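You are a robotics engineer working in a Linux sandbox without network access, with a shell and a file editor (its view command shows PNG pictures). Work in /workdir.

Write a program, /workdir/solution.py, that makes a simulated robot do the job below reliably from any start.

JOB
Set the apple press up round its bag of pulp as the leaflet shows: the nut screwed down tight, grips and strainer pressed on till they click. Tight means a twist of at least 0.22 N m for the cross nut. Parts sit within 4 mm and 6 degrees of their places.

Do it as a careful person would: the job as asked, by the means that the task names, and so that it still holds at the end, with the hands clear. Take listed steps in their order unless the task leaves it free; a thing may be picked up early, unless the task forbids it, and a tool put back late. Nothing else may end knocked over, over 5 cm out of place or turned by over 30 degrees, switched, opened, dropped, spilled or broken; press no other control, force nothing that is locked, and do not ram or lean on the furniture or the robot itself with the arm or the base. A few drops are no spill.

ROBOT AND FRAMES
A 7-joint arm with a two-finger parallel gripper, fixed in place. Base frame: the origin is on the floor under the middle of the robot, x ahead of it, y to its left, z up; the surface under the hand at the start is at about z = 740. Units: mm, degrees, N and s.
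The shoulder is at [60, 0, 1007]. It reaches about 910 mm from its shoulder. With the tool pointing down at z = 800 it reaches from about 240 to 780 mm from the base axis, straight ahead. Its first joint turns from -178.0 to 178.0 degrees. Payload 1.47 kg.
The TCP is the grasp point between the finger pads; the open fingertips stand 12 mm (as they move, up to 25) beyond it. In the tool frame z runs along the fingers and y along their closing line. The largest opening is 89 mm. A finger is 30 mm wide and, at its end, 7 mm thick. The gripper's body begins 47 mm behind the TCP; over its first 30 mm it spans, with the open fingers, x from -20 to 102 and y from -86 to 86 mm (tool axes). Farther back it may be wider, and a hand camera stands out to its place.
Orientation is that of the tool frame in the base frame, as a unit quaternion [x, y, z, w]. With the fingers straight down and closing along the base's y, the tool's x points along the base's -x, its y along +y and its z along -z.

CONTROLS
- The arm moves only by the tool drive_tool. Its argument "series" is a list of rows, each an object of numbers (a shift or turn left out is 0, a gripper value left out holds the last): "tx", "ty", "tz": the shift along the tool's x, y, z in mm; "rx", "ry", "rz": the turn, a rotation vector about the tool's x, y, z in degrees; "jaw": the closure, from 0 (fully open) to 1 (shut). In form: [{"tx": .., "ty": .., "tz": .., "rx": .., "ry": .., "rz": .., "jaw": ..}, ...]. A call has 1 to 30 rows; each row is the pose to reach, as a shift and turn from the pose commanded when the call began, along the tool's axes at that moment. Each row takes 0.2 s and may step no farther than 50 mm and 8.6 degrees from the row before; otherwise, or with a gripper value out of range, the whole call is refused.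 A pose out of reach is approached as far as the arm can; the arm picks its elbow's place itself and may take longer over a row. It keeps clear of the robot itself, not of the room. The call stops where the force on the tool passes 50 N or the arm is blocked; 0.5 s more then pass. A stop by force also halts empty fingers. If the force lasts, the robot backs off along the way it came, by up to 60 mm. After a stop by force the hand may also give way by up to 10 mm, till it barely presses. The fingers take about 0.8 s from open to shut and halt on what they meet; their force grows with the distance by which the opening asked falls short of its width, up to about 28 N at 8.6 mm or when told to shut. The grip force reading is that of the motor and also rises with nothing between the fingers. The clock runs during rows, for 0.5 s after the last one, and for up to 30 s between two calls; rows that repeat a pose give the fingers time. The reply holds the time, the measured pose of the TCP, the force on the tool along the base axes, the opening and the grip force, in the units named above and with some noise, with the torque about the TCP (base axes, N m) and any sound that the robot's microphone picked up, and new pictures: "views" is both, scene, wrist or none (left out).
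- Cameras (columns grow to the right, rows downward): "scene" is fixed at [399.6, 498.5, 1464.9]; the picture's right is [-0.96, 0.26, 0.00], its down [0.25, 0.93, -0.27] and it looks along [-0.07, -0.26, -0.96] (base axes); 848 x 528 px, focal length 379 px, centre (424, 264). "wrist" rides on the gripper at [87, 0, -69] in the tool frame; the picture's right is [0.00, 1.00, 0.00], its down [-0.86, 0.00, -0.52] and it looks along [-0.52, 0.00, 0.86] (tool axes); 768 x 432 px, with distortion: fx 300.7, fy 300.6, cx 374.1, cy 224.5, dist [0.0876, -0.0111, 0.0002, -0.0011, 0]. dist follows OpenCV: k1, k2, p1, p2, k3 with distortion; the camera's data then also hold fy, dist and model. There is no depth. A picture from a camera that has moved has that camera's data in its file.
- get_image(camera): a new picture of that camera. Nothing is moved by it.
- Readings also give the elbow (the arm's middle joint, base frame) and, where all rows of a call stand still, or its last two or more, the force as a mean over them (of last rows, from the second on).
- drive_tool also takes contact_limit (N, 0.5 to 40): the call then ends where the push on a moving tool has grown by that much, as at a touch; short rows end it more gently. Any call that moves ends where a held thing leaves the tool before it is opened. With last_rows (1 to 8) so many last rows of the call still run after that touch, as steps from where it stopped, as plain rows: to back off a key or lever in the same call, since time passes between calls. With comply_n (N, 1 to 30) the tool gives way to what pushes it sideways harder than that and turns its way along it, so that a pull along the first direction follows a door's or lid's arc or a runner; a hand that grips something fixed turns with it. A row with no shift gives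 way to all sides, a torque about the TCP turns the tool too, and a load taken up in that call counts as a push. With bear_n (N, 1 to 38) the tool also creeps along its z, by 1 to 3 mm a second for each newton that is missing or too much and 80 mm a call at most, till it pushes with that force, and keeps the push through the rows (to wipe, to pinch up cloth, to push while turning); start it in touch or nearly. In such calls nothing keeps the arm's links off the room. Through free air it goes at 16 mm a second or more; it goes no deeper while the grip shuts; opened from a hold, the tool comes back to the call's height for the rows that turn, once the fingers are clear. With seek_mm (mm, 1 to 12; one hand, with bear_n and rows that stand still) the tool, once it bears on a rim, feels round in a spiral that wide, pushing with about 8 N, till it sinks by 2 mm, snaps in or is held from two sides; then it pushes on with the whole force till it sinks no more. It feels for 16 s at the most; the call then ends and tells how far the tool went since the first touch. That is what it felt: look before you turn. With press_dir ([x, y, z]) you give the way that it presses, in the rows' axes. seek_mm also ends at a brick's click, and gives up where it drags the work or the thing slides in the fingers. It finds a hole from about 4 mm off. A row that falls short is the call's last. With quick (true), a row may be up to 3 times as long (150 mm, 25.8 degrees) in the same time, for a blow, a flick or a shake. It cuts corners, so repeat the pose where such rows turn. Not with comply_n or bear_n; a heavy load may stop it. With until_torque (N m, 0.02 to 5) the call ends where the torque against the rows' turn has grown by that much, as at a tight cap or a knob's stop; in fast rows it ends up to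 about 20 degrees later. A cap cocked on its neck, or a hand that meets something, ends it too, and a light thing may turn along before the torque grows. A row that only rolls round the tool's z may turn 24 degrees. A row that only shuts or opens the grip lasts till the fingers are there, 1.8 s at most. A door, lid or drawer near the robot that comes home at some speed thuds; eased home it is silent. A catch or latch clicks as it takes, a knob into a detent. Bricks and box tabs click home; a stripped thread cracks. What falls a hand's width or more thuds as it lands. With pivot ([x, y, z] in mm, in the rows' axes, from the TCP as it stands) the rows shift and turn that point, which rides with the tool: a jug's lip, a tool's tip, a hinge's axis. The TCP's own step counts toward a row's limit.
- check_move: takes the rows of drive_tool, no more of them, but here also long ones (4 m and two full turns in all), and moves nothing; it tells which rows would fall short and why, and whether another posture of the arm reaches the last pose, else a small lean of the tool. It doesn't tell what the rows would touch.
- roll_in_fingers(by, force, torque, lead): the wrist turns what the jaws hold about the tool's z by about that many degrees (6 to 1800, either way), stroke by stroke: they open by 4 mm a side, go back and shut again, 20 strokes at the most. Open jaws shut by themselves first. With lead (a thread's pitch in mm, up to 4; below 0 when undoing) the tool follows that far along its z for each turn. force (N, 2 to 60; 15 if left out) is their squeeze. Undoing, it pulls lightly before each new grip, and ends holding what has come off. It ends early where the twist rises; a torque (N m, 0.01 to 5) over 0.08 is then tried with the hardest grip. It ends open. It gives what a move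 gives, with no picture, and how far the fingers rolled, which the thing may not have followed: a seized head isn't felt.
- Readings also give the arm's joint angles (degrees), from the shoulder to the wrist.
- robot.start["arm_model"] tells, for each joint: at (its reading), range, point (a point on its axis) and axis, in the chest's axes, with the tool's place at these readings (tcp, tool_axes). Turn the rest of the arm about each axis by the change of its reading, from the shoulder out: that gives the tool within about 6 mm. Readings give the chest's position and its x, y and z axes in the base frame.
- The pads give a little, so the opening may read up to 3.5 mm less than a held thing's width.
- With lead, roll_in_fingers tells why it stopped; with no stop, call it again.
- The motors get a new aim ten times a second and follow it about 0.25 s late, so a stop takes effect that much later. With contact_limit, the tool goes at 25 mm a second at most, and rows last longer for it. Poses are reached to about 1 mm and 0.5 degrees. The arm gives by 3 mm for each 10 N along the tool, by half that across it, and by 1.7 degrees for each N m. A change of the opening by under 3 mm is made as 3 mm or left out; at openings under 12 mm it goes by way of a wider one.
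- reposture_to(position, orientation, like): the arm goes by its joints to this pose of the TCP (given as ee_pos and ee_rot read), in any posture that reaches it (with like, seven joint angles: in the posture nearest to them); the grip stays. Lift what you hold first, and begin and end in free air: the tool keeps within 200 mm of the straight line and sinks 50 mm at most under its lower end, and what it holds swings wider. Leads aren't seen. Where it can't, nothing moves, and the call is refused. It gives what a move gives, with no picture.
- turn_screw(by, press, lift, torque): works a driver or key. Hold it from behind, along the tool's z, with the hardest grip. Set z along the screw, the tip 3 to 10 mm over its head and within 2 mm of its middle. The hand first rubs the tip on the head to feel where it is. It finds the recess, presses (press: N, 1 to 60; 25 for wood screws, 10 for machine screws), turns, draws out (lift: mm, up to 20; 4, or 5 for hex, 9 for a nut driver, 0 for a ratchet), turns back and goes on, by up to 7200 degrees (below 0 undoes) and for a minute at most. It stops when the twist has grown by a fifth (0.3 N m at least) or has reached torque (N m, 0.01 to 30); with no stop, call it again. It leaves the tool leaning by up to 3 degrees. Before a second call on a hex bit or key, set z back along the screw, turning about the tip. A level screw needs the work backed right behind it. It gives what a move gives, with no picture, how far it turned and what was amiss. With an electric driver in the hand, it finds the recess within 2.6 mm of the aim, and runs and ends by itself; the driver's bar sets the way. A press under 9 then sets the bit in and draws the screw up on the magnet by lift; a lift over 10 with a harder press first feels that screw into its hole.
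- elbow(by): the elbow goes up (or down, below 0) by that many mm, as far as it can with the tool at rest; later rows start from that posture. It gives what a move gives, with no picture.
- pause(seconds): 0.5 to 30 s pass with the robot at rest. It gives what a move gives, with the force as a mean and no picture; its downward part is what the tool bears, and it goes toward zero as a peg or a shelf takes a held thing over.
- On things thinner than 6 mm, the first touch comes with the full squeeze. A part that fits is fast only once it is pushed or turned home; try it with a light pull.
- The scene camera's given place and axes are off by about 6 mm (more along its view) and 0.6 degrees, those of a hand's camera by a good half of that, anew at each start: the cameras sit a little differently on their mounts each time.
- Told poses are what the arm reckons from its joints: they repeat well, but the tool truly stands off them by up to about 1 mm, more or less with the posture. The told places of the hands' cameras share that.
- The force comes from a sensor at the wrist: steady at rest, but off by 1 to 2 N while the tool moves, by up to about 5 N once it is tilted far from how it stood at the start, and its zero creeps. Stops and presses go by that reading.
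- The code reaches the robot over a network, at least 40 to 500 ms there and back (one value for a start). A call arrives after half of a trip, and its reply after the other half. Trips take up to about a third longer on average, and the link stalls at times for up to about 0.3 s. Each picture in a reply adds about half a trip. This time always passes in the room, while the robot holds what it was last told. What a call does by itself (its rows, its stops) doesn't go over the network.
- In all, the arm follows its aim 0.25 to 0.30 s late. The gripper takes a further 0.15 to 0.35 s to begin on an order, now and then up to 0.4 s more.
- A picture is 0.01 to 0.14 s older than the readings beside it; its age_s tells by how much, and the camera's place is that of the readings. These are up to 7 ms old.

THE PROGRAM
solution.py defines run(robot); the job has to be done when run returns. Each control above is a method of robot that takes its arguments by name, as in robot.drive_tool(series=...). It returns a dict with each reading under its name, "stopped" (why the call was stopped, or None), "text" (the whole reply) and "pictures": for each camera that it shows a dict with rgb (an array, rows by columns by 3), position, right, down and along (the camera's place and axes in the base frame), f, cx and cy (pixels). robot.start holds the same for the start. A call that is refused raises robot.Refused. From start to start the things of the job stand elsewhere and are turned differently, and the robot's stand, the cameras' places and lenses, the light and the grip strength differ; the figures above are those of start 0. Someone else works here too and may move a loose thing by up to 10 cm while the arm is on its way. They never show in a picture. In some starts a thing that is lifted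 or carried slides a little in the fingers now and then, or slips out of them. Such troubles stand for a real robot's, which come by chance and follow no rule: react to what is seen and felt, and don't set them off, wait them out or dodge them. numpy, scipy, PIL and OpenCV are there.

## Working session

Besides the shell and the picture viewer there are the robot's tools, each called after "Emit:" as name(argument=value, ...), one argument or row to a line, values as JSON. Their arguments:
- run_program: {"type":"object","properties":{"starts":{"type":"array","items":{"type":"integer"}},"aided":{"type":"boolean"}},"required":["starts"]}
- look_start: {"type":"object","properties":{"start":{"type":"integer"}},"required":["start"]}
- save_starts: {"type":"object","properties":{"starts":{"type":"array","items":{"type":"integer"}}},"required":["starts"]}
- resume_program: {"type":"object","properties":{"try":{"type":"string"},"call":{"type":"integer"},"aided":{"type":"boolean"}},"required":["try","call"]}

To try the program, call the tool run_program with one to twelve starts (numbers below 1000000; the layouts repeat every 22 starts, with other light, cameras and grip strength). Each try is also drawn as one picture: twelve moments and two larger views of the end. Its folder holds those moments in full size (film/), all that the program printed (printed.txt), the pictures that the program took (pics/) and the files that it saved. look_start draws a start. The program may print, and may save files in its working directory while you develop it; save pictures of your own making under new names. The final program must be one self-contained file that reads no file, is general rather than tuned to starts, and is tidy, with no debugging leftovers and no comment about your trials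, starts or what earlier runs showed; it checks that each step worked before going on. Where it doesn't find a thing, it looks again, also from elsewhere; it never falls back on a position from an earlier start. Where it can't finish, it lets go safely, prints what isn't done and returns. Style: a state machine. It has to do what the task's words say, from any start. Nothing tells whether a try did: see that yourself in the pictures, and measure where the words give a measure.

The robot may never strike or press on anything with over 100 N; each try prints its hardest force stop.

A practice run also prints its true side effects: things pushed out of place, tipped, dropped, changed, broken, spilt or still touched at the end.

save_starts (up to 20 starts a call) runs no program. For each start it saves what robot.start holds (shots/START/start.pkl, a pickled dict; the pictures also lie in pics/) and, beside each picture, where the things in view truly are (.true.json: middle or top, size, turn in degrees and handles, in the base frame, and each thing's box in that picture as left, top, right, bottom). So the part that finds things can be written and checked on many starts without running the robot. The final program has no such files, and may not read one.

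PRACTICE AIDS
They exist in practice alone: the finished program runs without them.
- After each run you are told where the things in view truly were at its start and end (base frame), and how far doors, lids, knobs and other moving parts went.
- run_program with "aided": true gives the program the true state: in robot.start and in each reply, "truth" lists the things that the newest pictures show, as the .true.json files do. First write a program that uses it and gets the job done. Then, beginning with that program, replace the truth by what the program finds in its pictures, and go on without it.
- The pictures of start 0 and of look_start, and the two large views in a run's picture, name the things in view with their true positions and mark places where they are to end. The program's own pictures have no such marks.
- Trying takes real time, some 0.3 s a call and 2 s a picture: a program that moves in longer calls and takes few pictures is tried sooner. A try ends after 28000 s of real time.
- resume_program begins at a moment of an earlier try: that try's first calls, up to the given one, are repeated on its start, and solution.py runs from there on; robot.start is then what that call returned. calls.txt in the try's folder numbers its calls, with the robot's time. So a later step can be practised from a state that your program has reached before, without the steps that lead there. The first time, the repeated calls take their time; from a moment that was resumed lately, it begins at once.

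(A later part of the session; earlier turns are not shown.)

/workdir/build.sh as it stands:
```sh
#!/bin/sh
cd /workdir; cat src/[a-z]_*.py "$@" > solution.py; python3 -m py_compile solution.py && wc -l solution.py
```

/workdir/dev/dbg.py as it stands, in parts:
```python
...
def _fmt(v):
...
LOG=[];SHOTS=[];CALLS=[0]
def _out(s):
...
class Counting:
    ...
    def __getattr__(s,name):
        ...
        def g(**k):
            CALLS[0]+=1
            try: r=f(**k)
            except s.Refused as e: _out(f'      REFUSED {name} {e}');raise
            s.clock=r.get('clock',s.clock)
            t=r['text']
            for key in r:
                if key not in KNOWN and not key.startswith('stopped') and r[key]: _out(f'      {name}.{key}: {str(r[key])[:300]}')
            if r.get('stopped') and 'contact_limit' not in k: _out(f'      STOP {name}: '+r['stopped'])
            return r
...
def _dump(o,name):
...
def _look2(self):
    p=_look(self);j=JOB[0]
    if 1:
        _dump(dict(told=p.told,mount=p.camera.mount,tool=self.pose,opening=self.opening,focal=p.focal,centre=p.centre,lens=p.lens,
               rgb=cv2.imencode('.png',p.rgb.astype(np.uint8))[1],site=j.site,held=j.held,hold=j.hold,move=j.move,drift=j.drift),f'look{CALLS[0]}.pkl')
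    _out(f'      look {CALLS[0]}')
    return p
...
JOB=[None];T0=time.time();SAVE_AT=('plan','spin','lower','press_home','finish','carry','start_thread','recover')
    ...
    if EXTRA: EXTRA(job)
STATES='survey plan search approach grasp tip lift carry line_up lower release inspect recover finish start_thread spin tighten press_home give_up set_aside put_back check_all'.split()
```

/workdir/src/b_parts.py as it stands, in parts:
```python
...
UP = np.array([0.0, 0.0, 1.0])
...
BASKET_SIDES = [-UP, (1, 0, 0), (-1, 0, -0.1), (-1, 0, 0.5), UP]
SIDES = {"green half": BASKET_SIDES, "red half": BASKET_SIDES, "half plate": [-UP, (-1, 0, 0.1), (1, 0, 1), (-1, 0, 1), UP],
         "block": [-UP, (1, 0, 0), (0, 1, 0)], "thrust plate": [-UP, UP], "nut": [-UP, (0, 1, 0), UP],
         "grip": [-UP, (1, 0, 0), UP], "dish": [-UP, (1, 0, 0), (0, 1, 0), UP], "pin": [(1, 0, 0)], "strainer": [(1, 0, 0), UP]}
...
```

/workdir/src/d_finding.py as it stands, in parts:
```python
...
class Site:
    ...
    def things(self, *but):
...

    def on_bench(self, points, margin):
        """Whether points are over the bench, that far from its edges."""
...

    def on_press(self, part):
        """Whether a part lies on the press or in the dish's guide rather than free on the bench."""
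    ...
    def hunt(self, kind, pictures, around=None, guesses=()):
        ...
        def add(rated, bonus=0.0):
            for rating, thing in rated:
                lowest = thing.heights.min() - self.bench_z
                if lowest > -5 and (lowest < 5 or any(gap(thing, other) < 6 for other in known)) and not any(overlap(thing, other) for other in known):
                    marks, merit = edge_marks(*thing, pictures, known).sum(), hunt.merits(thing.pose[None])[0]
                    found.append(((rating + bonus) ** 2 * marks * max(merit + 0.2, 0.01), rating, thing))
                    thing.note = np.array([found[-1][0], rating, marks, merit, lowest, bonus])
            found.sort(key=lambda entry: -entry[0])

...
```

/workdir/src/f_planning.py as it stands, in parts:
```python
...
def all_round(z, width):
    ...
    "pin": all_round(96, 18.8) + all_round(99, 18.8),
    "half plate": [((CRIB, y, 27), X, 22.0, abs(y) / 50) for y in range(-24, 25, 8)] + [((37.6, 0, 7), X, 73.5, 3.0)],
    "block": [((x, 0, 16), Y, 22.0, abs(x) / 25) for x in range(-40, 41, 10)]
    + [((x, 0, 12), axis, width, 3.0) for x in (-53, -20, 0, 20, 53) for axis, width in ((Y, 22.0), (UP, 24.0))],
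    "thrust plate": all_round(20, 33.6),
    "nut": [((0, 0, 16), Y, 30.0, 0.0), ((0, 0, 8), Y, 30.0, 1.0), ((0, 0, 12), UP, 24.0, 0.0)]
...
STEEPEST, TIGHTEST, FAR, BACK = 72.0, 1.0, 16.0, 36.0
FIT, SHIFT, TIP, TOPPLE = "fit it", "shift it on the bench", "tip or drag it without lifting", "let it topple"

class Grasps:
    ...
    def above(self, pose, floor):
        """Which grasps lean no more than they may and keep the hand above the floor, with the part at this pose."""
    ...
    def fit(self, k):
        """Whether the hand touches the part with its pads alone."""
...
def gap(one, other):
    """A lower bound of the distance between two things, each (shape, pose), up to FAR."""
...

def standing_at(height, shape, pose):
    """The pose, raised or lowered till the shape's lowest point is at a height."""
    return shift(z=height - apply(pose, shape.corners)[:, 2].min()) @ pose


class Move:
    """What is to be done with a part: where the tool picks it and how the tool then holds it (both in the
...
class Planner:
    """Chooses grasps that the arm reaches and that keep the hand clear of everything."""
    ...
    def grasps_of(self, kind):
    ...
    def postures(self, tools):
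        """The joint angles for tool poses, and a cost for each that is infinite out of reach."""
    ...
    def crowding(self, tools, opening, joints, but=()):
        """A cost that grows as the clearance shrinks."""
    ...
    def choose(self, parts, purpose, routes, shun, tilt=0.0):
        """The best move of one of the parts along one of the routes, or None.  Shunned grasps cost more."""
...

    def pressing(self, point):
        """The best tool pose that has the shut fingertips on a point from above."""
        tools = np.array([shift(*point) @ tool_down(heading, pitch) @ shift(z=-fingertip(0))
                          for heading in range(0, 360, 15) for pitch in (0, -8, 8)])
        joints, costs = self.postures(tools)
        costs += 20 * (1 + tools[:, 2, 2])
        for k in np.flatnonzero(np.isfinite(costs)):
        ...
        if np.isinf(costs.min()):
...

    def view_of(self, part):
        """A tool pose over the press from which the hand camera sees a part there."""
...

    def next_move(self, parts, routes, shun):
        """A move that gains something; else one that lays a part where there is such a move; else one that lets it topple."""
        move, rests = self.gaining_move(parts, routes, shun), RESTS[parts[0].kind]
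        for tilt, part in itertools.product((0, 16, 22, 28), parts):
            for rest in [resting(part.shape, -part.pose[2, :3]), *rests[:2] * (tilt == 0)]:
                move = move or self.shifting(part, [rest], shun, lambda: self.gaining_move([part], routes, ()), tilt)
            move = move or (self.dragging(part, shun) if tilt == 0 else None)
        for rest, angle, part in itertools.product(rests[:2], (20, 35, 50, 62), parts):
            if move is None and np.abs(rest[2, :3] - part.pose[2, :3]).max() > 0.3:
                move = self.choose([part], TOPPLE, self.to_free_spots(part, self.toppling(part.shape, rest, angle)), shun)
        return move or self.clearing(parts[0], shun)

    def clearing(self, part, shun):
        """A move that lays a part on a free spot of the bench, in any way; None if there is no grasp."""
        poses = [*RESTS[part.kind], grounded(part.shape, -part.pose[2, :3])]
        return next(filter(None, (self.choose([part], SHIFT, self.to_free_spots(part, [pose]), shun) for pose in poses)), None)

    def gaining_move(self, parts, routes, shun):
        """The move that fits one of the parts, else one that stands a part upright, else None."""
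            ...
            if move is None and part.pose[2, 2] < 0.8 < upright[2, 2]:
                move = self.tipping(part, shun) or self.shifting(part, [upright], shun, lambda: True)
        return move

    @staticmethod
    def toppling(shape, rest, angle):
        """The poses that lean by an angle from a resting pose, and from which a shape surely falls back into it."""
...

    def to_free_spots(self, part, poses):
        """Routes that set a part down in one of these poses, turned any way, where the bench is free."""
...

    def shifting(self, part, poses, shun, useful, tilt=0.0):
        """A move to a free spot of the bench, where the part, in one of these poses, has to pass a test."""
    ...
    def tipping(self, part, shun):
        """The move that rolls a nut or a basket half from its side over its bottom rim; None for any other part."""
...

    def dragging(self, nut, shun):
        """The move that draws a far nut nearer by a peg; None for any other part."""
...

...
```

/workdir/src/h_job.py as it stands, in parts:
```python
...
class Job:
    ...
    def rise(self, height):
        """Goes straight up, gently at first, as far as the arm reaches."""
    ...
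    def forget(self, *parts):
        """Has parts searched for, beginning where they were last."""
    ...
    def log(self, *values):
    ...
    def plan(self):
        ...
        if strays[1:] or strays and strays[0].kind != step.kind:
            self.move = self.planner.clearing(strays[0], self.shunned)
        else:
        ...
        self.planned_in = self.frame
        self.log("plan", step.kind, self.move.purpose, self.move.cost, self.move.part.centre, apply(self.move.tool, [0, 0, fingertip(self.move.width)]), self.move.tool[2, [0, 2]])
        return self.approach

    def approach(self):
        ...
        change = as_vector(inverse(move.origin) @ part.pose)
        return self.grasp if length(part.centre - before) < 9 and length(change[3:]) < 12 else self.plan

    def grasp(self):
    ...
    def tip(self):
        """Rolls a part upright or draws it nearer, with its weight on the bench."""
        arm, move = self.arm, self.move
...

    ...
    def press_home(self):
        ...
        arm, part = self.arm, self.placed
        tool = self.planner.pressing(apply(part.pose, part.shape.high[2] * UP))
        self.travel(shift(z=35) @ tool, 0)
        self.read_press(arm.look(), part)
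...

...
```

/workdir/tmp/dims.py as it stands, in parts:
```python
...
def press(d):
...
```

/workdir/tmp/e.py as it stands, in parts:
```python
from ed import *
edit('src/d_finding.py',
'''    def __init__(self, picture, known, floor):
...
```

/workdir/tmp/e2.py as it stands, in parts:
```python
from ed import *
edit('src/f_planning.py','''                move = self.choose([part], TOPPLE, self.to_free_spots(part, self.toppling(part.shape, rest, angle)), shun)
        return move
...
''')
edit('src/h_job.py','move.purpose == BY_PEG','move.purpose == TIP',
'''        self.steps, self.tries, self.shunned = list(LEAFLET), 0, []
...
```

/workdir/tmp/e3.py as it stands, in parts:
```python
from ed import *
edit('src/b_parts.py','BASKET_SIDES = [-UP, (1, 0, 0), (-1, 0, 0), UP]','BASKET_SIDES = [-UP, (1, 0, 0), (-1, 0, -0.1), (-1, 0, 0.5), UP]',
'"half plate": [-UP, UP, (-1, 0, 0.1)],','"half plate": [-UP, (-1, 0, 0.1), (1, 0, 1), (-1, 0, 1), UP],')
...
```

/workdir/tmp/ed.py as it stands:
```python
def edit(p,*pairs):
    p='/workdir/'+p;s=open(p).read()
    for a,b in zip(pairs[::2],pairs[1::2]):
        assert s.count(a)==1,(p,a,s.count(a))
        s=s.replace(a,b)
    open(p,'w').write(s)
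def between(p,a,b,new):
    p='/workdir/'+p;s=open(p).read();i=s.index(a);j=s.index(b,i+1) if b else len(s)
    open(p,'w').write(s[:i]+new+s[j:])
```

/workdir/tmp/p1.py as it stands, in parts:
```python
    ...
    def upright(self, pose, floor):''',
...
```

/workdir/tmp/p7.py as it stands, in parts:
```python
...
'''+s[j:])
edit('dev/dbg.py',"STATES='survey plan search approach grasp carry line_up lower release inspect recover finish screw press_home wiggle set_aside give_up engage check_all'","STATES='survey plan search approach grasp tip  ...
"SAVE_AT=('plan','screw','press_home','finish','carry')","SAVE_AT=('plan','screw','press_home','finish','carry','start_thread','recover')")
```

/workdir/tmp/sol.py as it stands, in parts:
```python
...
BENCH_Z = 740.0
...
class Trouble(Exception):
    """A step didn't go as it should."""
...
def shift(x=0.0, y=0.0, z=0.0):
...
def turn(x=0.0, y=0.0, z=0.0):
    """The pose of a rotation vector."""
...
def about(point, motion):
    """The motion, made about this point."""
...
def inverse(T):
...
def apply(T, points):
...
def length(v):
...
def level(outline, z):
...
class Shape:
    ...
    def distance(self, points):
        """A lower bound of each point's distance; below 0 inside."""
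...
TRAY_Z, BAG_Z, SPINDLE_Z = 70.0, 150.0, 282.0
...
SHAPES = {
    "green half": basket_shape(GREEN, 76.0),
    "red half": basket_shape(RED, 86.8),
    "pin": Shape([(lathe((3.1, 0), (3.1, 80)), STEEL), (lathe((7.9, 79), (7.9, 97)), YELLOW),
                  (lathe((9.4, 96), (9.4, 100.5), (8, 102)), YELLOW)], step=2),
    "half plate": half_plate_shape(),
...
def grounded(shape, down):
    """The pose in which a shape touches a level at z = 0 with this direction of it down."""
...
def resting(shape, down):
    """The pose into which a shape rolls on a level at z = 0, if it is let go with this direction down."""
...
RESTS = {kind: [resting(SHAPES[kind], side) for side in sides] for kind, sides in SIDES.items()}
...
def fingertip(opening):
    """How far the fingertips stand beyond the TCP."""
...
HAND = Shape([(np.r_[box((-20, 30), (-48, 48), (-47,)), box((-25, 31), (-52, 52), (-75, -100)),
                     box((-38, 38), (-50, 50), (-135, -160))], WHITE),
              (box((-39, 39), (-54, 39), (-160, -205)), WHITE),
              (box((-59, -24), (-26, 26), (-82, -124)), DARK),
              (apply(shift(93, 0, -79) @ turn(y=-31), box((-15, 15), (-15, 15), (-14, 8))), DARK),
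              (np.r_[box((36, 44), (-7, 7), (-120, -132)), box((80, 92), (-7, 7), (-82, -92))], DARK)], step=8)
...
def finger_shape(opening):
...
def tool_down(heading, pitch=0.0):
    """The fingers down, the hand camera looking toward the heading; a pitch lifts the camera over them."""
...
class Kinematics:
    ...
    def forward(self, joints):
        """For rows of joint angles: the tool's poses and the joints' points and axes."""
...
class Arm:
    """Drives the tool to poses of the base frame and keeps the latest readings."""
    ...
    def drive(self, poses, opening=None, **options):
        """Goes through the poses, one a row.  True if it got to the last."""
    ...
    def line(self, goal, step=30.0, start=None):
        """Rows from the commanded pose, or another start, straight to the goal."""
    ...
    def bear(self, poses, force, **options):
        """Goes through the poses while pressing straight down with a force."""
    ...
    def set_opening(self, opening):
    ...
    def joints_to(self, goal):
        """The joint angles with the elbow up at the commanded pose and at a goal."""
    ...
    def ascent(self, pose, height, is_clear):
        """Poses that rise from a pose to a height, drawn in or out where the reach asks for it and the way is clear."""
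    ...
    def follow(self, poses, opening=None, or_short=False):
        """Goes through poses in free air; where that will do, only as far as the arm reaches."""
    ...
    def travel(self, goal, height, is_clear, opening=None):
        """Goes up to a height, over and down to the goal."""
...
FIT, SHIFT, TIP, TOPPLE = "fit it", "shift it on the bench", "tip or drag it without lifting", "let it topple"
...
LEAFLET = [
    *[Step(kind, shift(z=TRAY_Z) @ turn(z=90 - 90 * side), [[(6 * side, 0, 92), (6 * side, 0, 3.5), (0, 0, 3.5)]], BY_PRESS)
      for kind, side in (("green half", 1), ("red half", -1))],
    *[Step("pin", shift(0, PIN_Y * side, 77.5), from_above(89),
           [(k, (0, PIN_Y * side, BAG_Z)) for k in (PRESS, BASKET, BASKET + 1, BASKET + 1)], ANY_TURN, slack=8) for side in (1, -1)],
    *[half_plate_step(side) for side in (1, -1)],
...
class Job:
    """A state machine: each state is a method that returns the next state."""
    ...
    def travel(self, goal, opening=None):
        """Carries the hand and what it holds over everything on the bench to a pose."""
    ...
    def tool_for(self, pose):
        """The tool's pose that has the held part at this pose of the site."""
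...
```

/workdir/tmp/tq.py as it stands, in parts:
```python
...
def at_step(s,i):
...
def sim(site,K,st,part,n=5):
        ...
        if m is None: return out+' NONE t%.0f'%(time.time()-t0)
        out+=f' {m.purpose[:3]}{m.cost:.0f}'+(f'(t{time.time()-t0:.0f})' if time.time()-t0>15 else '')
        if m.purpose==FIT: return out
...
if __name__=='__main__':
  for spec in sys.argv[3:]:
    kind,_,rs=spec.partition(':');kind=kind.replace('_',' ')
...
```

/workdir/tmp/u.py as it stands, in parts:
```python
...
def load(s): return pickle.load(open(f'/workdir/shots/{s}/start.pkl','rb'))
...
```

```bash
cd /workdir; python3 tmp/dr.py 0; cd tmp; python3 - <<'EOF'
from base import *
for k in RESTS:
    for r in RESTS[k]:
        s=SHAPES[k];print(k,'down',-r[2,:3],'h',apply(r,s.corners)[:,2].max().round(1),'com h',apply(r,s.balance)[2].round(1))
EOF
```

```text
027 73 192 lift block fit it [574.1 39.5 751.5] ->  plan block fit it 3.65 [760.2 16.4 751.8]
027 73 264 lift block fit it [483.4 63.2 751.3] ->  plan block fit it 3.55 [424.6 122.3 751.1]
027 78 226 carry block fit it [676.6 -73.0 752.8] ->  plan block fit it 3.74 [508.4 96.6 752.7]
027 79 552 lift thrust plate fit it [690.4 29.5 753.0] ->  plan thrust plate fit it 0.51 [690.2 30.3 752.9]
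027 80 565 carry strainer fit it [445.1 433.4 790.6] ->  plan strainer shift it on the bench 0.69 [448.6 324.3 751.9]
027 84 67 lift red half fit it [459.9 173.9 791.9] ->  plan red half fit it 1.57 [470.5 159.3 793.3]
027 86 122 carry pin fit it [553.9 534.2 795.1] ->  plan pin fit it 4.78 [537.6 369.7 746.0]
027 86 303 carry half plate fit it [481.8 -111.1 757.7] ->  plan half plate fit it 2.55 [470.1 -105.9 757.7]
032 73 40 lift green half fit it [373.7 609.4 792.0] ->  plan green half shift it on the bench 3.99 [462.0 601.9 786.3]
032 78 71 carry red half fit it [214.0 525.9 793.1] ->  plan red half shift it on the bench 5.81 [409.3 726.0 786.1]
032 78 216 carry half plate fit it [649.1 165.0 758.0] ->  plan half plate fit it 2.53 [273.5 494.4 758.1]
032 78 242 carry half plate fit it [273.5 494.4 758.1] -> searched [('half plate', 1)] plan half plate fit it 4.80 [673.5 315.4 758.4]
032 78 286 carry half plate fit it [673.5 315.4 758.4] -> searched [('half plate', 2)] searched [('half plate', 1)]
032 79 106 carry pin fit it [80.8 693.6 795.4] -> searched [('pin', 1)] plan pin fit it 1.94 [119.4 732.4 795.4]
032 86 247 lift block fit it [334.5 -181.2 751.9] ->  plan block fit it 3.62 [341.3 -300.9 751.7]
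032 86 523 carry grip fit it [583.0 -269.4 751.6] ->  plan grip fit it 2.93 [486.7 -249.0 751.7]
032 86 588 carry dish fit it [318.8 363.7 761.9] ->  plan dish fit it 6.13 [392.1 159.5 789.5]
032 89 71 carry red half fit it [198.8 532.9 792.2] ->  plan red half fit it 10.45 [181.0 234.4 785.7]
032 90 290 carry block fit it [402.1 -567.5 751.4] ->  plan block fit it 3.52 [327.8 -102.3 751.4]
032 90 358 lift thrust plate fit it [524.3 -460.8 752.3] ->  plan thrust plate fit it 0.58 [523.9 -460.7 752.5]
032 90 501 lift grip fit it [327.9 -551.0 751.2] ->  plan grip fit it 2.95 [270.4 -401.7 751.1]
032 92 151 lift half plate fit it [439.3 -324.5 757.3] ->  plan half plate fit it 3.05 [566.2 -327.9 757.1]
032 92 271 lift block fit it [347.8 -287.8 751.0] ->  plan block fit it 3.78 [364.0 -482.6 750.9]
032 93 216 lift block fit it [337.0 -534.3 752.1] ->  plan block fit it 3.37 [339.2 -538.3 751.7]
032 93 519 lift grip fit it [498.7 -486.8 751.7] ->  plan grip fit it 4.31 [539.7 -503.1 751.5]
032 94 287 lift block fit it [324.8 -253.4 751.6] ->  plan block fit it 3.58 [348.2 -190.2 751.2]
032 94 363 lift block fit it [328.1 -105.7 751.9] ->  plan block let it topple 7.81 [319.4 -65.9 750.7]
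green half down [-0. -0. -1.] h 105.0 com h 53.6
green half down [ 1.   -0.05  0.  ] h 98.7 com h 35.7
green half down [-0.99 -0.   -0.16] h 96.8 com h 55.5
green half down [-0.94 -0.    0.34] h 112.2 com h 62.3
green half down [ 0. -0.  1.] h 105.0 com h 51.4
red half down [-0. -0. -1.] h 105.0 com h 54.0
red half down [ 1.   -0.05  0.  ] h 98.7 com h 35.7
red half down [-0.99 -0.   -0.14] h 94.8 com h 54.6
red half down [-1. -0. -0.] h 93.9 com h 58.2
red half down [ 0. -0.  1.] h 105.0 com h 51.0
half plate down [-0. -0. -1.] h 36.0 com h 13.5
half plate down [-1.  0.  0.] h 73.1 com h 33.5
half plate down [ 0.67 -0.    0.74] h 58.9 com h 26.5
half plate down [-0.65 -0.    0.76] h 57.9 com h 22.0
half plate down [ 0. -0.  1.] h 36.0 com h 22.5
block down [-0. -0. -1.] h 24.0 com h 12.0
block down [ 1. -0. -0.] h 120.0 com h 60.0
block down [-0.  1. -0.] h 22.0 com h 11.0
thrust plate down [-0. -0. -1.] h 26.0 com h 6.4
thrust plate down [ 0. -0.  1.] h 26.0 com h 19.6
nut down [-0. -0. -1.] h 39.8 com h 14.1
nut down [-0.  1. -0.] h 29.7 com h 14.9
nut down [ 0. -0.  1.] h 39.8 com h 25.7
grip down [-0. -0. -1.] h 44.0 com h 21.0
grip down [ 1. -0. -0.] h 23.8 com h 11.9
grip down [ 0. -0.  1.] h 44.0 com h 23.0
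dish down [-0. -0. -1.] h 44.0 com h 16.0
dish down [ 1. -0. -0.] h 100.0 com h 50.0
dish down [-0.  1. -0.] h 56.0 com h 28.0
dish down [ 0. -0.  1.] h 44.0 com h 28.0
pin down [ 1.   -0.   -0.06] h 18.9 com h 7.9
strainer down [ 1. -0. -0.] h 27.4 com h 13.7
strainer down [ 0. -0.  1.] h 41.0 com h 17.2
rack down [-0. -0. -1.] h 43.0 com h 21.5
press down [-0. -0. -1.] h 148.0 com h 99.3
```

```bash
cd /workdir/tmp; python3 - <<'EOF'
from ed import *
edit('src/b_parts.py','"half plate": [-UP, (-1, 0, 0.1), (1, 0, 1), (-1, 0, 1), UP],','"half plate": [-UP, (1, 0, 1), (-1, 0, 1), UP, (-1, 0, 0.1)],',
'"thrust plate": [-UP, UP]','"thrust plate": [-UP, (1, 0, 1.5), UP]')
edit('src/f_planning.py',''' + [((37.6, 0, 7), X, 73.5, 3.0)],''',''' + [((37.6, 0, 7), X, 73.5, 3.0)]
    + [((x, y, 6.8), UP, 13.6, 2.0) for x, y in ((10, -24), (10, 24), (65, 0))],''',
'''"thrust plate": all_round(20, 33.6),''','''"thrust plate": all_round(20, 33.6) + [(apply(turn(z=a), (43, 0, 3.9)), UP, 7.8, 2.0) for a in range(0, 360, 30)],''')
from base import *
print([r[2,:3] for r in RESTS['thrust plate']])
EOF
export OMP_NUM_THREADS=1; nohup python3 tq.py 0 6 pin strainer:0 dish:123 thrust_plate:1 nut:01 > o1.txt 2>&1 &
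nohup python3 tq.py 1 6 half_plate:123 green_half:1 red_half:123 > o2.txt 2>&1 &
sleep 570; cat o1.txt o2.txt
```

```text
[array([0., 0., 1.]), array([-0.,  0., -1.]), array([-0.,  0., -1.])]
pin 0 s 18 step 3 [194.  46.] R619 gap16 yaw-23  shi1>0 fit5
pin 0 s 6 step 3 [-253.  395.] R495 gap16 yaw-51  fit5
pin 0 s 16 step 3 [ 124. -132.] R555 gap8 yaw8  fit7
pin 0 s 17 step 3 [167. 165.] R614 gap16 yaw-128  shi1>0 fit5
pin 0 s 15 step 2 [-172.  244.] R381 gap16 yaw167  fit6
pin 0 s 8 step 2 [  -6. -337.] R607 gap7 yaw79  fit4
strainer 0 s 13 step 17 [-71. 189.] R524 gap16 yaw46  fit5
strainer 0 s 12 step 17 [ 28. 284.] R679 gap16 yaw155  fit5
strainer 0 s 9 step 17 [-246.  402.] R438 gap16 yaw-73  fit5
strainer 0 s 11 step 17 [-112.  333.] R456 gap16 yaw-74  fit5
strainer 0 s 21 step 17 [-230.  255.] R390 gap16 yaw170  shi1>0 fit6
strainer 0 s 5 step 17 [-238.  241.] R337 gap16 yaw-39  fit5
dish 1 s 2 step 16 [ 10. 515.] R671 gap16 yaw159  shi3>0 fit4
dish 1 s 16 step 16 [ -96. -289.] R409 gap16 yaw-4  shi2>0 fit3
dish 1 s 4 step 16 [-178. -238.] R420 gap16 yaw-95  shi2>0 fit3
dish 1 s 4 step 16 [ 86. 342.] R565 gap16 yaw177  shi3>0 fit3
dish 1 s 10 step 16 [ -1. 351.] R700 gap16 yaw-174  fit6
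dish 1 s 6 step 16 [111. 384.] R728 gap16 yaw16  shi1>1 shi2>0 fit2
dish 2 s 18 step 16 [  1. 364.] R528 gap16 yaw-33  shi3>2 fit4
dish 2 s 8 step 16 [ -30. -471.] R696 gap16 yaw-70  shi2>2 fit4
dish 2 s 11 step 16 [-43. 547.] R666 gap16 yaw59  shi3>2 fit4
dish 2 s 6 step 16 [-168.  186.] R386 gap16 yaw-140  fit4
dish 2 s 18 step 16 [ 101. -342.] R658 gap16 yaw-134  shi3>2 fit4
dish 2 s 3 step 16 [  67. -459.] R713 gap16 yaw25  fit3
dish 3 s 0 step 16 [-251.  300.] R412 gap16 yaw-53  shi3(t26)>1 shi2>0 fit2
dish 3 s 12 step 16 [ 108. -203.] R733 gap16 yaw84  NONE t82
dish 3 s 7 step 16 [-216.  248.] R436 gap16 yaw-10  shi3(t31)>1 fit5
dish 3 s 14 step 16 [-177. -476.] R564 gap16 yaw83  shi3(t21)>1 shi4>0 fit6
dish 3 s 4 step 16 [136.  -6.] R571 gap16 yaw70  shi6(t97)>1 shi4>0 fit3
dish 3 s 19 step 16 [-142.  512.] R625 gap11 yaw-128  shi5(t39)>1 shi3>0 fit6
thrust plate 1 s 14 step 12 [ -20. -196.] R497 gap16 yaw21  NONE t3
thrust plate 1 s 10 step 12 [  -4. -558.] R713 gap16 yaw-51  NONE t3
thrust plate 1 s 6 step 12 [ -14. -476.] R629 gap16 yaw-146  NONE t3
thrust plate 1 s 18 step 12 [-179.  479.] R493 gap14 yaw-174  NONE t3
thrust plate 1 s 7 step 12 [183.  74.] R735 gap16 yaw-72  NONE t3
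thrust plate 1 s 18 step 12 [ 73. 346.] R578 gap16 yaw-32  NONE t4
nut 0 s 6 step 13 [-150. -123.] R334 gap16 yaw-76  fit1
nut 0 s 7 step 13 [ -53. -363.] R587 gap16 yaw-84  fit1
nut 0 s 4 step 13 [184. 238.] R624 gap16 yaw-140  fit0
nut 0 s 7 step 13 [-108.  355.] R588 gap16 yaw168  fit0
nut 0 s 19 step 13 [ -97. -477.] R615 gap16 yaw56  fit0
nut 0 s 10 step 13 [ 102. -346.] R694 gap8 yaw13  fit0
nut 1 s 21 step 13 [-204. -166.] R296 gap16 yaw-149  shi1>1 tip4>0 fit1
nut 1 s 2 step 13 [   8. -513.] R743 gap16 yaw119  shi1>1 tip3>0 fit0
nut 1 s 8 step 13 [-155.  389.] R394 gap16 yaw-111  shi1>1 tip3>0 fit1
nut 1 s 20 step 13 [ 75. 188.] R620 gap8 yaw-114  shi1>1 tip3>0 fit0
nut 1 s 18 step 13 [172.  92.] R599 gap16 yaw-100  shi1>1 tip4>0 fit1
nut 1 s 2 step 13 [-114.  214.] R396 gap16 yaw-134  tip3>0 fit1
half plate 1 s 10 step 5 [-93. 276.] R580 gap16 yaw62  let8(t192)>0 fit3
half plate 1 s 10 step 4 [  78. -250.] R642 gap16 yaw72  NONE t199
half plate 1 s 7 step 5 [ 110. -269.] R692 gap16 yaw-38  let7(t105)>0 fit3
half plate 1 s 12 step 5 [ 60. 279.] R706 gap16 yaw31  NONE t60
```

```bash
cd /workdir/tmp; pkill -f tq.py; cat o2.txt; python3 - <<'EOF'
from ed import *
edit('src/b_parts.py','"thrust plate": [-UP, (1, 0, 1.5), UP]','"thrust plate": [-UP, UP]')
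edit('src/f_planning.py','''"thrust plate": all_round(20, 33.6) + [(apply(turn(z=a), (43, 0, 3.9)), UP, 7.8, 2.0) for a in range(0, 360, 30)],''','''"thrust plate": all_round(20, 33.6),''')
EOF
cat > t.py <<'EOF'
from tq import *
site,K=at_step(10,4);site.loose=[p for p in site.loose if p.kind!='half plate']
pl=Planner(site,K);G=pl.grasps_of('half plate')
print(len(G.tools))
site.loose=[]
site.press.pose=site.press.pose
for r in (1,2,3):
  for R in (400,550,650,750):
    row=''
    for yaw in range(0,360,30):
        pose=shift(60+R*np.cos(.5),R*np.sin(.5),740)@turn(z=yaw+np.degrees(.5))@RESTS['half plate'][r]
        ok=np.flatnonzero(G.above(pose,740));ok=[k for k in ok if G.fit(k)]
        c=pl.postures(pose@G.tools[ok])[1] if ok else np.array([])
        row+=' %10s'%('/'.join(str(int(np.isfinite(c[G.widths[ok]==w]).sum())) for w in (13.6,22,73.5)))
    print(r,R,row,flush=True)
EOF
OMP_NUM_THREADS=1 python3 t.py
```

```text
half plate 1 s 10 step 5 [-93. 276.] R580 gap16 yaw62  let8(t192)>0 fit3
half plate 1 s 10 step 4 [  78. -250.] R642 gap16 yaw72  NONE t199
half plate 1 s 7 step 5 [ 110. -269.] R692 gap16 yaw-38  let7(t105)>0 fit3
half plate 1 s 12 step 5 [ 60. 279.] R706 gap16 yaw31  NONE t60Traceback (most recent call last):
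  File "/workdir/tmp/t.py", line 1, in <module>
    from tq import *
  File "/workdir/tmp/tq.py", line 3, in <module>
    rng=np.random.default_rng(int(sys.argv[1]));N=int(sys.argv[2])
                                  ~~~~~~~~^^^
IndexError: list index out of range
```

```bash
cd /workdir/tmp; sed -i 's/^rng=np.random.default_rng(int(sys.argv\[1\]));N=int(sys.argv\[2\])$//; s/^  for spec in sys.argv\[3:\]:/  rng=np.random.default_rng(int(sys.argv[1]));N=int(sys.argv[2])\n  for spec in sys.argv[3:]:/' tq.py; OMP_NUM_THREADS=1 python3 t.py
```

```text
11880
1 400     496/0/0    496/0/0    483/0/0    496/0/0    456/0/0    456/0/0    436/0/0    456/0/0    456/0/0    496/0/0    483/0/0    496/0/0
1 550      10/0/0    147/0/0    290/0/0    392/0/0    414/0/0    448/0/0    436/0/0    449/0/0    414/0/0    392/0/0    295/0/0    148/0/0
1 650       0/0/0     28/0/0    149/0/0    292/0/0    336/0/0    372/0/0    314/0/0    378/0/0    343/0/0    292/0/0    149/0/0     28/0/0
1 750       0/0/0      0/0/0     70/0/0    183/0/0    236/0/0    205/0/0    238/0/0    205/0/0    236/0/0    179/0/0     70/0/0      0/0/0
2 400     204/0/0    209/0/0    222/0/0    234/0/0    234/0/0    234/0/0    234/0/0    234/0/0    234/0/0    234/0/0    222/0/0    210/0/0
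2 550     204/0/0    218/0/0    195/0/0    180/0/0    132/0/0     60/0/0      0/0/0     60/0/0    132/0/0    182/0/0    195/0/0    218/0/0
2 650     178/0/0    186/0/0    160/0/0    132/0/0     72/0/0     12/0/0      0/0/0     12/0/0     69/0/0    132/0/0    160/0/0    183/0/0
2 750     132/0/0    111/0/0    126/0/0     76/0/0     26/0/0      0/0/0      0/0/0      0/0/0     26/0/0     76/0/0    121/0/0    104/0/0
3 400     0/0/328    0/0/328    0/0/324    0/0/123    0/0/324    0/0/328    0/0/328    0/0/328    0/0/324    0/0/123    0/0/324    0/0/328
3 550     0/0/328    0/0/324    0/0/283    0/0/120    0/0/282    0/0/324    0/0/328    0/0/324    0/0/283    0/0/120    0/0/282    0/0/324
3 650     0/0/328    0/0/239    0/0/209    0/0/104    0/0/209    0/0/239    0/0/328    0/0/239    0/0/209    0/0/104    0/0/209    0/0/239
3 750       0/0/0    0/0/119    0/0/137     0/0/76    0/0/137    0/0/119      0/0/0    0/0/119    0/0/137     0/0/76    0/0/136    0/0/119
```

```bash
cd /workdir/tmp; python3 - <<'EOF'
from ed import *
edit('src/f_planning.py',
'''FIT, SHIFT, TIP, TOPPLE = "fit it", "shift it on the bench", "tip or drag it without lifting", "let it topple"''',
'''FIT, SHIFT, TIP, TOPPLE, DRAG = "fit it", "shift it on the bench", "tip it upright", "let it topple", "drag it"''')
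between('src/f_planning.py','    def pressing(self, point):','    def view_of(self, part):','''    def pressing(self, point, pitches, way=(np.eye(4),)):
        """The best tool pose that has the shut fingertips on a point from above and can go a way from there, or None."""
        tools = np.array([shift(*point) @ tool_down(heading, pitch) @ shift(z=-fingertip(0))
                          for heading in range(0, 360, 15) for pitch in pitches])
        joints, costs = self.postures(way[-1] @ tools)
        costs = np.maximum(costs, self.postures(tools)[1]) + 20 * (1 + tools[:, 2, 2])
        for k in np.flatnonzero(np.isfinite(costs)):
            costs[k] += self.crowding([shift(z=8 + 12 * abs(tools[k, 2, 0])) @ step @ tools[k] for step in way], 0, joints[k])
        return tools[costs.argmin()] if np.isfinite(costs.min()) else None

''')
between('src/f_planning.py','    def next_move(self, parts, routes, shun):','    def clearing(self, part, shun):','''    def next_move(self, parts, routes, shun):
        """A move that gains something; else one that lays a part where there is such a move; else one that changes anything."""
        move, rests = self.gaining_move(parts, routes, shun), RESTS[parts[0].kind]
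        for tilt, part in itertools.product((0, 16, 22, 28), parts):
            for rest in [resting(part.shape, -part.pose[2, :3]), *rests[:2] * (tilt == 0)]:
                move = move or self.shifting(part, [rest], shun, lambda: self.gaining_move([part], routes, ()), tilt)
        for rest, part in itertools.product(rests[:2], parts):
            if move is None and np.abs(rest[2, :3] - part.pose[2, :3]).max() > 0.3:
                move = self.toppling(part, rest, shun)
        return move or first_of(map(self.dragging, parts)) or self.clearing(parts[0], shun)

''')
edit('src/f_planning.py',
'''        return next(filter(None, (self.choose([part], SHIFT, self.to_free_spots(part, [pose]), shun) for pose in poses)), None)''',
'''        return first_of(self.choose([part], SHIFT, self.to_free_spots(part, [pose]), shun) for pose in poses)''',
'''                move = self.tipping(part, shun) or self.shifting(part, [upright], shun, lambda: True)
''','''                move = self.tipping(part, shun) or self.shifting(part, [upright], shun, lambda: True)
            if move is None and part.pose[2, 2] < -0.5 and upright[2, 2] > 0.8:
                move = self.toppling(part, upright, shun)
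''',
'''def standing_at(height''','''def first_of(moves):
    return next(filter(None, moves), None)


def standing_at(height''')
between('src/f_planning.py','    @staticmethod\n    def toppling','    def to_free_spots','''    def toppling(self, part, rest, shun):
        """A move that sets a part down leaning as little as can be from a resting pose, into which it surely falls."""
        def leaning(angle):
            downs = [[-(turn(*turn(z=way)[:3, 0] * lean) @ rest)[2, :3] for lean in (angle, angle + 10)] for way in range(0, 360, 90)]
            return [grounded(part.shape, down) for down, further in downs if resting(part.shape, further)[2, :3] @ rest[2, :3] > 0.9]
        return first_of(self.choose([part], TOPPLE, self.to_free_spots(part, leaning(angle)), shun) for angle in (20, 35, 50, 60))

''')
between('src/f_planning.py','    def dragging(self, nut, shun):',None,'''    def dragging(self, part):
        """The move that draws a part over the bench by the fingertips on its top, to where it is handier; or None."""
        site, points, balance = self.site, apply(part.pose, part.shape.points), apply(part.pose, part.shape.balance)
        others = site.things(part) + site.bounds
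        least = [min(gap(part, other) - 2, 4) for other in others]
        point = points[(length((points - balance)[:, :2]) - 20 * points[:, 2]).argmin()]
        pulls = np.array([turn(z=way)[:3, 0] * far for way in range(0, 360, 20) for far in (50, 100, 160)])
        for pull in pulls[np.argsort(self.handiness(part, (part.centre + pulls) * [1, 1, 0] + site.bench_z * UP))]:
            way = [shift(*pull * share) for share in np.linspace(0, 1, 6)]
            if not site.on_press(part) and site.on_bench(balance + pull, 40) \\
                    and all(gap((part.shape, step @ part.pose), other) > room for step in way for other, room in zip(others, least)):
                tool = self.pressing(point, (0, 20, 40, 55), way)
                if tool is not None:
                    tool = inverse(part.pose) @ tool
                    return Move(part, DRAG, tool, tool, 0, 0, 0, [step @ part.pose for step in way])
        return None

    def handiness(self, part, spots):
        """A cost for each point of the bench as a place for a part: low where there is room and the arm is at ease."""
        site, flat = self.site, apply(inverse(self.site.press.pose), spots)[:, :2]
        room = np.minimum(flat - site.low, site.high - flat).min(-1) + 30
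        for (shape, pose), z in itertools.product(site.things(part), (8, 66)):
            room = np.minimum(room, shape.distance(apply(inverse(pose), spots + z * UP)))
        room -= part.shape.radius
        reach = length((spots - self.kinematics.shoulder)[:, :2])
        return np.maximum(70 - room, 0) + 0.3 * np.abs(reach - 450) + 0.03 * length(spots - part.centre) + 1e4 * (room < 12)

    def free_spots(self, part, count=3):
        """The handiest points of the bench, apart from each other."""
        site, chosen = self.site, []
        grid = np.dstack(np.meshgrid(*[np.arange(a + 60, b - 59, 20) for a, b in zip(site.low, site.high)]))
        spots = apply(site.press.pose, level(grid.reshape(-1, 2), 0))
        cost = self.handiness(part, spots)
        while len(chosen) < count and cost.min() < 1e4:
            chosen.append(spots[cost.argmin()])
            cost[length(spots - chosen[-1]) < 90] = np.inf
        return chosen
''')
edit('src/h_job.py',
'''        tool = self.planner.pressing(apply(part.pose, part.shape.high[2] * UP))
''','''        tool = self.planner.pressing(apply(part.pose, part.shape.high[2] * UP), (0, -8, 8))
        if tool is None:
            raise Trouble("the fingers can't get at it")
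''',
'''        return self.grasp if length(part.centre - before) < 9 and length(change[3:]) < 12 else self.plan
''','''        if length(part.centre - before) > 9 or length(change[3:]) > 12:
            return self.plan
        return self.drag if move.purpose == DRAG else self.grasp

    def drag(self):
        """Draws a part over the bench with the shut fingertips on its top; how it then lies has to be seen."""
        arm, move = self.arm, self.move
        tool = move.part.pose @ move.pick
        arm.follow([shift(z=arm.aim[2, 3] - tool[2, 3]) @ tool, shift(z=25) @ tool])
        if not arm.move(shift(z=-4) @ tool, 3, contact_limit=3):
            arm.bear(arm.line(move.route[-1] @ inverse(move.origin) @ arm.aim, 6), 5)
            move.part.pose = move.route[-1]
        self.log("dragged", arm.pose[:3, 3] - tool[:3, 3], arm.force, arm.stopped)
        self.rise(80)
        self.forget(move.part)
        return self.search
''',
'''"""Rolls a part upright or draws it nearer, with its weight on the bench."""''','''"""Rolls a part upright, with its weight on the bench."""''',
'''            self.move = self.planner.clearing(strays[0], self.shunned)''','''            self.move = self.planner.clearing(strays[0], self.shunned)''',
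'''self.move.purpose, self.move.cost,''','''self.move.purpose, getattr(self.move, "cost", 0),''')
edit('src/d_finding.py',
'''            for rating, thing in rated:
                lowest''','''            for rating, thing in rated:
                if kind == "block" and thing.pose[2, 2] < 0:
                    thing.pose = thing.pose @ about(thing.shape.middle, turn(x=180))
                lowest''')
edit('dev/dbg.py',"grasp tip lift","grasp drag tip lift")
EOF
sed -i "s/{m.cost:.0f}/{getattr(m,\"cost\",0):.0f}/" tq.py tp.py
export OMP_NUM_THREADS=1; nohup python3 tq.py 1 6 half_plate:123 > o1.txt 2>&1 &
nohup python3 tq.py 2 6 red_half:123 > o2.txt 2>&1 &
cat ../dev/x.py; ls ../dev; python3 - <<'EOF'
import json
d=json.load(open('/workdir/shots/0/pics/000_wrist.true.json'));print(d['things'][:3])
EOF
```

```text
Job.TRIES=8
dbg.py
e1.py
e2.py
e3.py
e4.py
e5.py
lib0.py
probe.py
x.py
[{'name': 'half plate', 'centre': [560.0, 166.0, 758.0], 'size': [149.0, 73.0, 36.0], 'yaw': -46.0, 'tilt': 0, 'foot_top_z': [740.0, 776.0], 'box': [244, 182, 309, 249]}, {'name': 'half plate', 'centre': [661.0, 284.0, 758.0], 'size': [149.0, 73.0, 36.0], 'yaw': -40.0, 'tilt': 0, 'foot_top_z': [740.0, 776.0], 'box': [313, 233, 369, 289]}, {'name': 'press block', 'centre': [625.0, -126.0, 752.0], 'size': [120.0, 22.0, 24.0], 'yaw': -44.0, 'tilt': 0, 'foot_top_z': [740.0, 764.0], 'box': [111, 225, 159, 274]}]
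```

```bash
cd /workdir; python3 - <<'EOF'
import sys;sys.path.insert(0,'tmp')
from ed import *
edit('dev/dbg.py',"            t=r['text']\n","            if r.get('truth') and r.get('pictures'): TRUTH[:]=r['truth']\n",
"LOG=[];","TRUTH=[];LOG=[];",
"_dump(dict(told=p.told,","_dump(dict(truth=list(TRUTH),told=p.told,")
EOF
cat > dev/gym.py <<'EOF'


# ================= drop gym (dev only)
KN={'half plate':'half plate','press block':'block','thrust plate':'thrust plate','blue juice dish':'dish','green basket half':'green half','red basket half':'red half','basket pin':'pin','cross nut':'nut','outlet strainer':'strainer','yellow grip':'grip'}
G=dict(rng=None,done={},kind=None,seen={})
_carry=Job.carry
def _carry2(self):
    arm=self.arm;i=len(LEAFLET)-len(self.steps)
    if G['rng'] is None: G['rng']=np.random.default_rng(int(abs(self.site.press.pose[:2,3]).sum()*1000))
    rng=G['rng']
    if self.move.purpose==FIT and G['done'].get(i,0)<DROPS.get(i,0):
        G['done'][i]=G['done'].get(i,0)+1;self.tries=0;self.shunned=[]
        goal=self.tool_for(self.move.route[0]);f=rng.uniform(-0.15,1.05).__float__();f=min(max(f,0),1)
        a,b=arm.joints_to(goal);mid=arm.kinematics.forward(a+f*(b-a))[0][0]
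        hang=max(-(np.vstack([finger_shape(0).corners,HAND.corners,apply(self.hold,self.held.shape.corners)])@p[2,:3]).min() for p in (arm.aim,mid,goal))
        mid[2,3]=max(BENCH_Z+SPINDLE_Z,self.site.top)+60+hang
        mid=arm.ascent(shift(z=-60)@mid,mid[2,3],self.is_clear)[-1]
        self.travel(mid)
        arm.move(arm.aim@turn(*rng.normal(0,6,3)))
        arm.drive([arm.aim]*3,self.move.width+14)
        arm.set_opening(0);G['kind']=self.held.kind
        _out(f'   INJECT {self.held.kind} f={f:.2f} at {_fmt((arm.pose@self.hold)[:3,3])}')
        raise Trouble('it left the fingers')
    return _carry(self)
Job.carry=_carry2
_search=Job.search
def _search2(self):
    old=list(self.site.loose);G['seen']={}
    r=_search(self)
    for t in self.site.loose:
        if t not in old:
            c=[x for x in G['seen'].values() if KN.get(x['name'])==t.kind];x=min(c,key=lambda x:length(t.centre-x['centre']),default=None)
            _out(f'   ADOPT {t.kind} {_fmt(t.centre)} up {_fmt(t.pose[2,:3])} tilt {np.degrees(np.arccos(np.clip(t.pose[2,2],-1,1))):.0f}'+(f" TRUE {x['centre']} tilt {x['tilt']} z {x['foot_top_z']}" if x else ' NO TRUTH'))
    for x in G['seen'].values():
        k=KN.get(x['name'])
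        if k and min([length(t.centre-x['centre']) for t in self.site.loose+self.site.fitted if t.kind==k]+[999])>22: _out(f"   UNKNOWN {k} {x['centre']} tilt {x['tilt']} z {x['foot_top_z']}")
    return r
Job.search=_search2
_look3=Arm.look
def _look4(self):
    p=_look3(self)
    for x in TRUTH: G['seen'][x['name'],*np.round(np.array(x['centre'])/10)]=x
    return p
Arm.look=_look4
_next=Planner.next_move
def _next2(self,parts,routes,shun):
    i=len(LEAFLET)-len(JOB[0].steps)
    if i in DRAGS and G['done'].get(i,0)>=DROPS.get(i,0) and ('drag',i) not in G:
        G['drag',i]=1;m=self.dragging(parts[0])
        if m: return m
    return _next(self,parts,routes,shun)
Planner.next_move=_next2
STOP=lambda job,name: name=='plan' and len(LEAFLET)-len(job.steps)>=LAST
EOF
cat > dev/x.py <<'EOF'
Job.TRIES=9
DROPS={0:1,1:2,2:1,3:1,4:2,5:2};DRAGS=(5,);LAST=6
EOF
./build.sh dev/dbg.py dev/gym.py dev/x.py; python3 -c "import solution"; sleep 400; cat tmp/o1.txt tmp/o2.txt
```

```text
2522 solution.py
half plate 1 s 10 step 5 [-93. 276.] R580 gap16 yaw62  let8>0 fit3
half plate 1 s 10 step 4 [  78. -250.] R642 gap16 yaw72  shi6(t117)>1 let7>0 fit3
half plate 1 s 7 step 5 [ 110. -269.] R692 gap16 yaw-38  let7>0 fit3
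half plate 1 s 12 step 5 [ 60. 279.] R706 gap16 yaw31  dra0(t63)>1 let9>0 fit3
half plate 1 s 11 step 5 [166. 316.] R669 gap16 yaw41  let7>0 fit3
half plate 1 s 12 step 5 [ -86. -550.] R755 gap16 yaw-80  let6>0 fit3
half plate 2 s 5 step 5 [139. 336.] R699 gap16 yaw-42  let8>0 fit3
half plate 2 s 19 step 4 [ -11. -552.] R728 gap12 yaw143  shi7(t19)>2 let6>0 fit4
half plate 2 s 12 step 4 [  4. 181.] R621 gap16 yaw148  dra0(t36)>2 let6>0 fit3
half plate 2 s 4 step 5 [  21. -149.] R512 gap12 yaw69  let7>0 fit3
half plate 2 s 0 step 4 [-73. 296.] R550 gap16 yaw158  let7>0 fit3
half plate 2 s 20 step 4 [130. 213.] R680 gap16 yaw161  dra0(t26)>2 shi7(t18)>2 let6>0 fit3
half plate 3 s 11 step 4 [ 140. -135.] R581 gap11 yaw151  let8>0 fit3
half plate 3 s 15 step 5 [-79. 273.] R478 gap16 yaw138  let7>0 fit3
half plate 3 s 15 step 4 [118. 338.] R685 gap16 yaw-153  shi3>3 let8>0 fit3
half plate 3 s 9 step 4 [196. 111.] R631 gap12 yaw94  shi3>3 let7>0 fit3
half plate 3 s 7 step 5 [ 78. 302.] R708 gap16 yaw162  shi3>3 let7>0 fit3
half plate 3 s 18 step 5 [  96. -382.] R678 gap16 yaw23  let7>0 fit3
red half 1 s 18 step 1 [115. 251.] R575 gap16 yaw47  dra0(t89)>1 dra0(t71)>1 dra0(t75)>1 dra0(t93)>1 dra0(t94)>1 LOOP
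```

```bash
cd /workdir; cat tmp/o2.txt; ps aux | grep tq.py | head -3; ls runs | tail -3; cat dev/x.py
```

```text
red half 1 s 18 step 1 [115. 251.] R575 gap16 yaw47  dra0(t89)>1 dra0(t71)>1 dra0(t75)>1 dra0(t93)>1 dra0(t94)>1 LOOP
red half 1 s 5 step 1 [111. 400.] R708 gap11 yaw124  dra0(t101)>1 fit10
red half 1 s 10 step 1 [110. 293.] R757 gap16 yaw116  fit8
red half 1 s 19 step 1 [-249.  361.] R440 gap16 yaw-17  fit10
agent     5127  0.0  0.0   4320  2656 ?        S    05:39   0:00 grep tq.py
032_start92
032_start93
032_start94
Job.TRIES=9
DROPS={0:1,1:2,2:1,3:1,4:2,5:2};DRAGS=(5,);LAST=6
```

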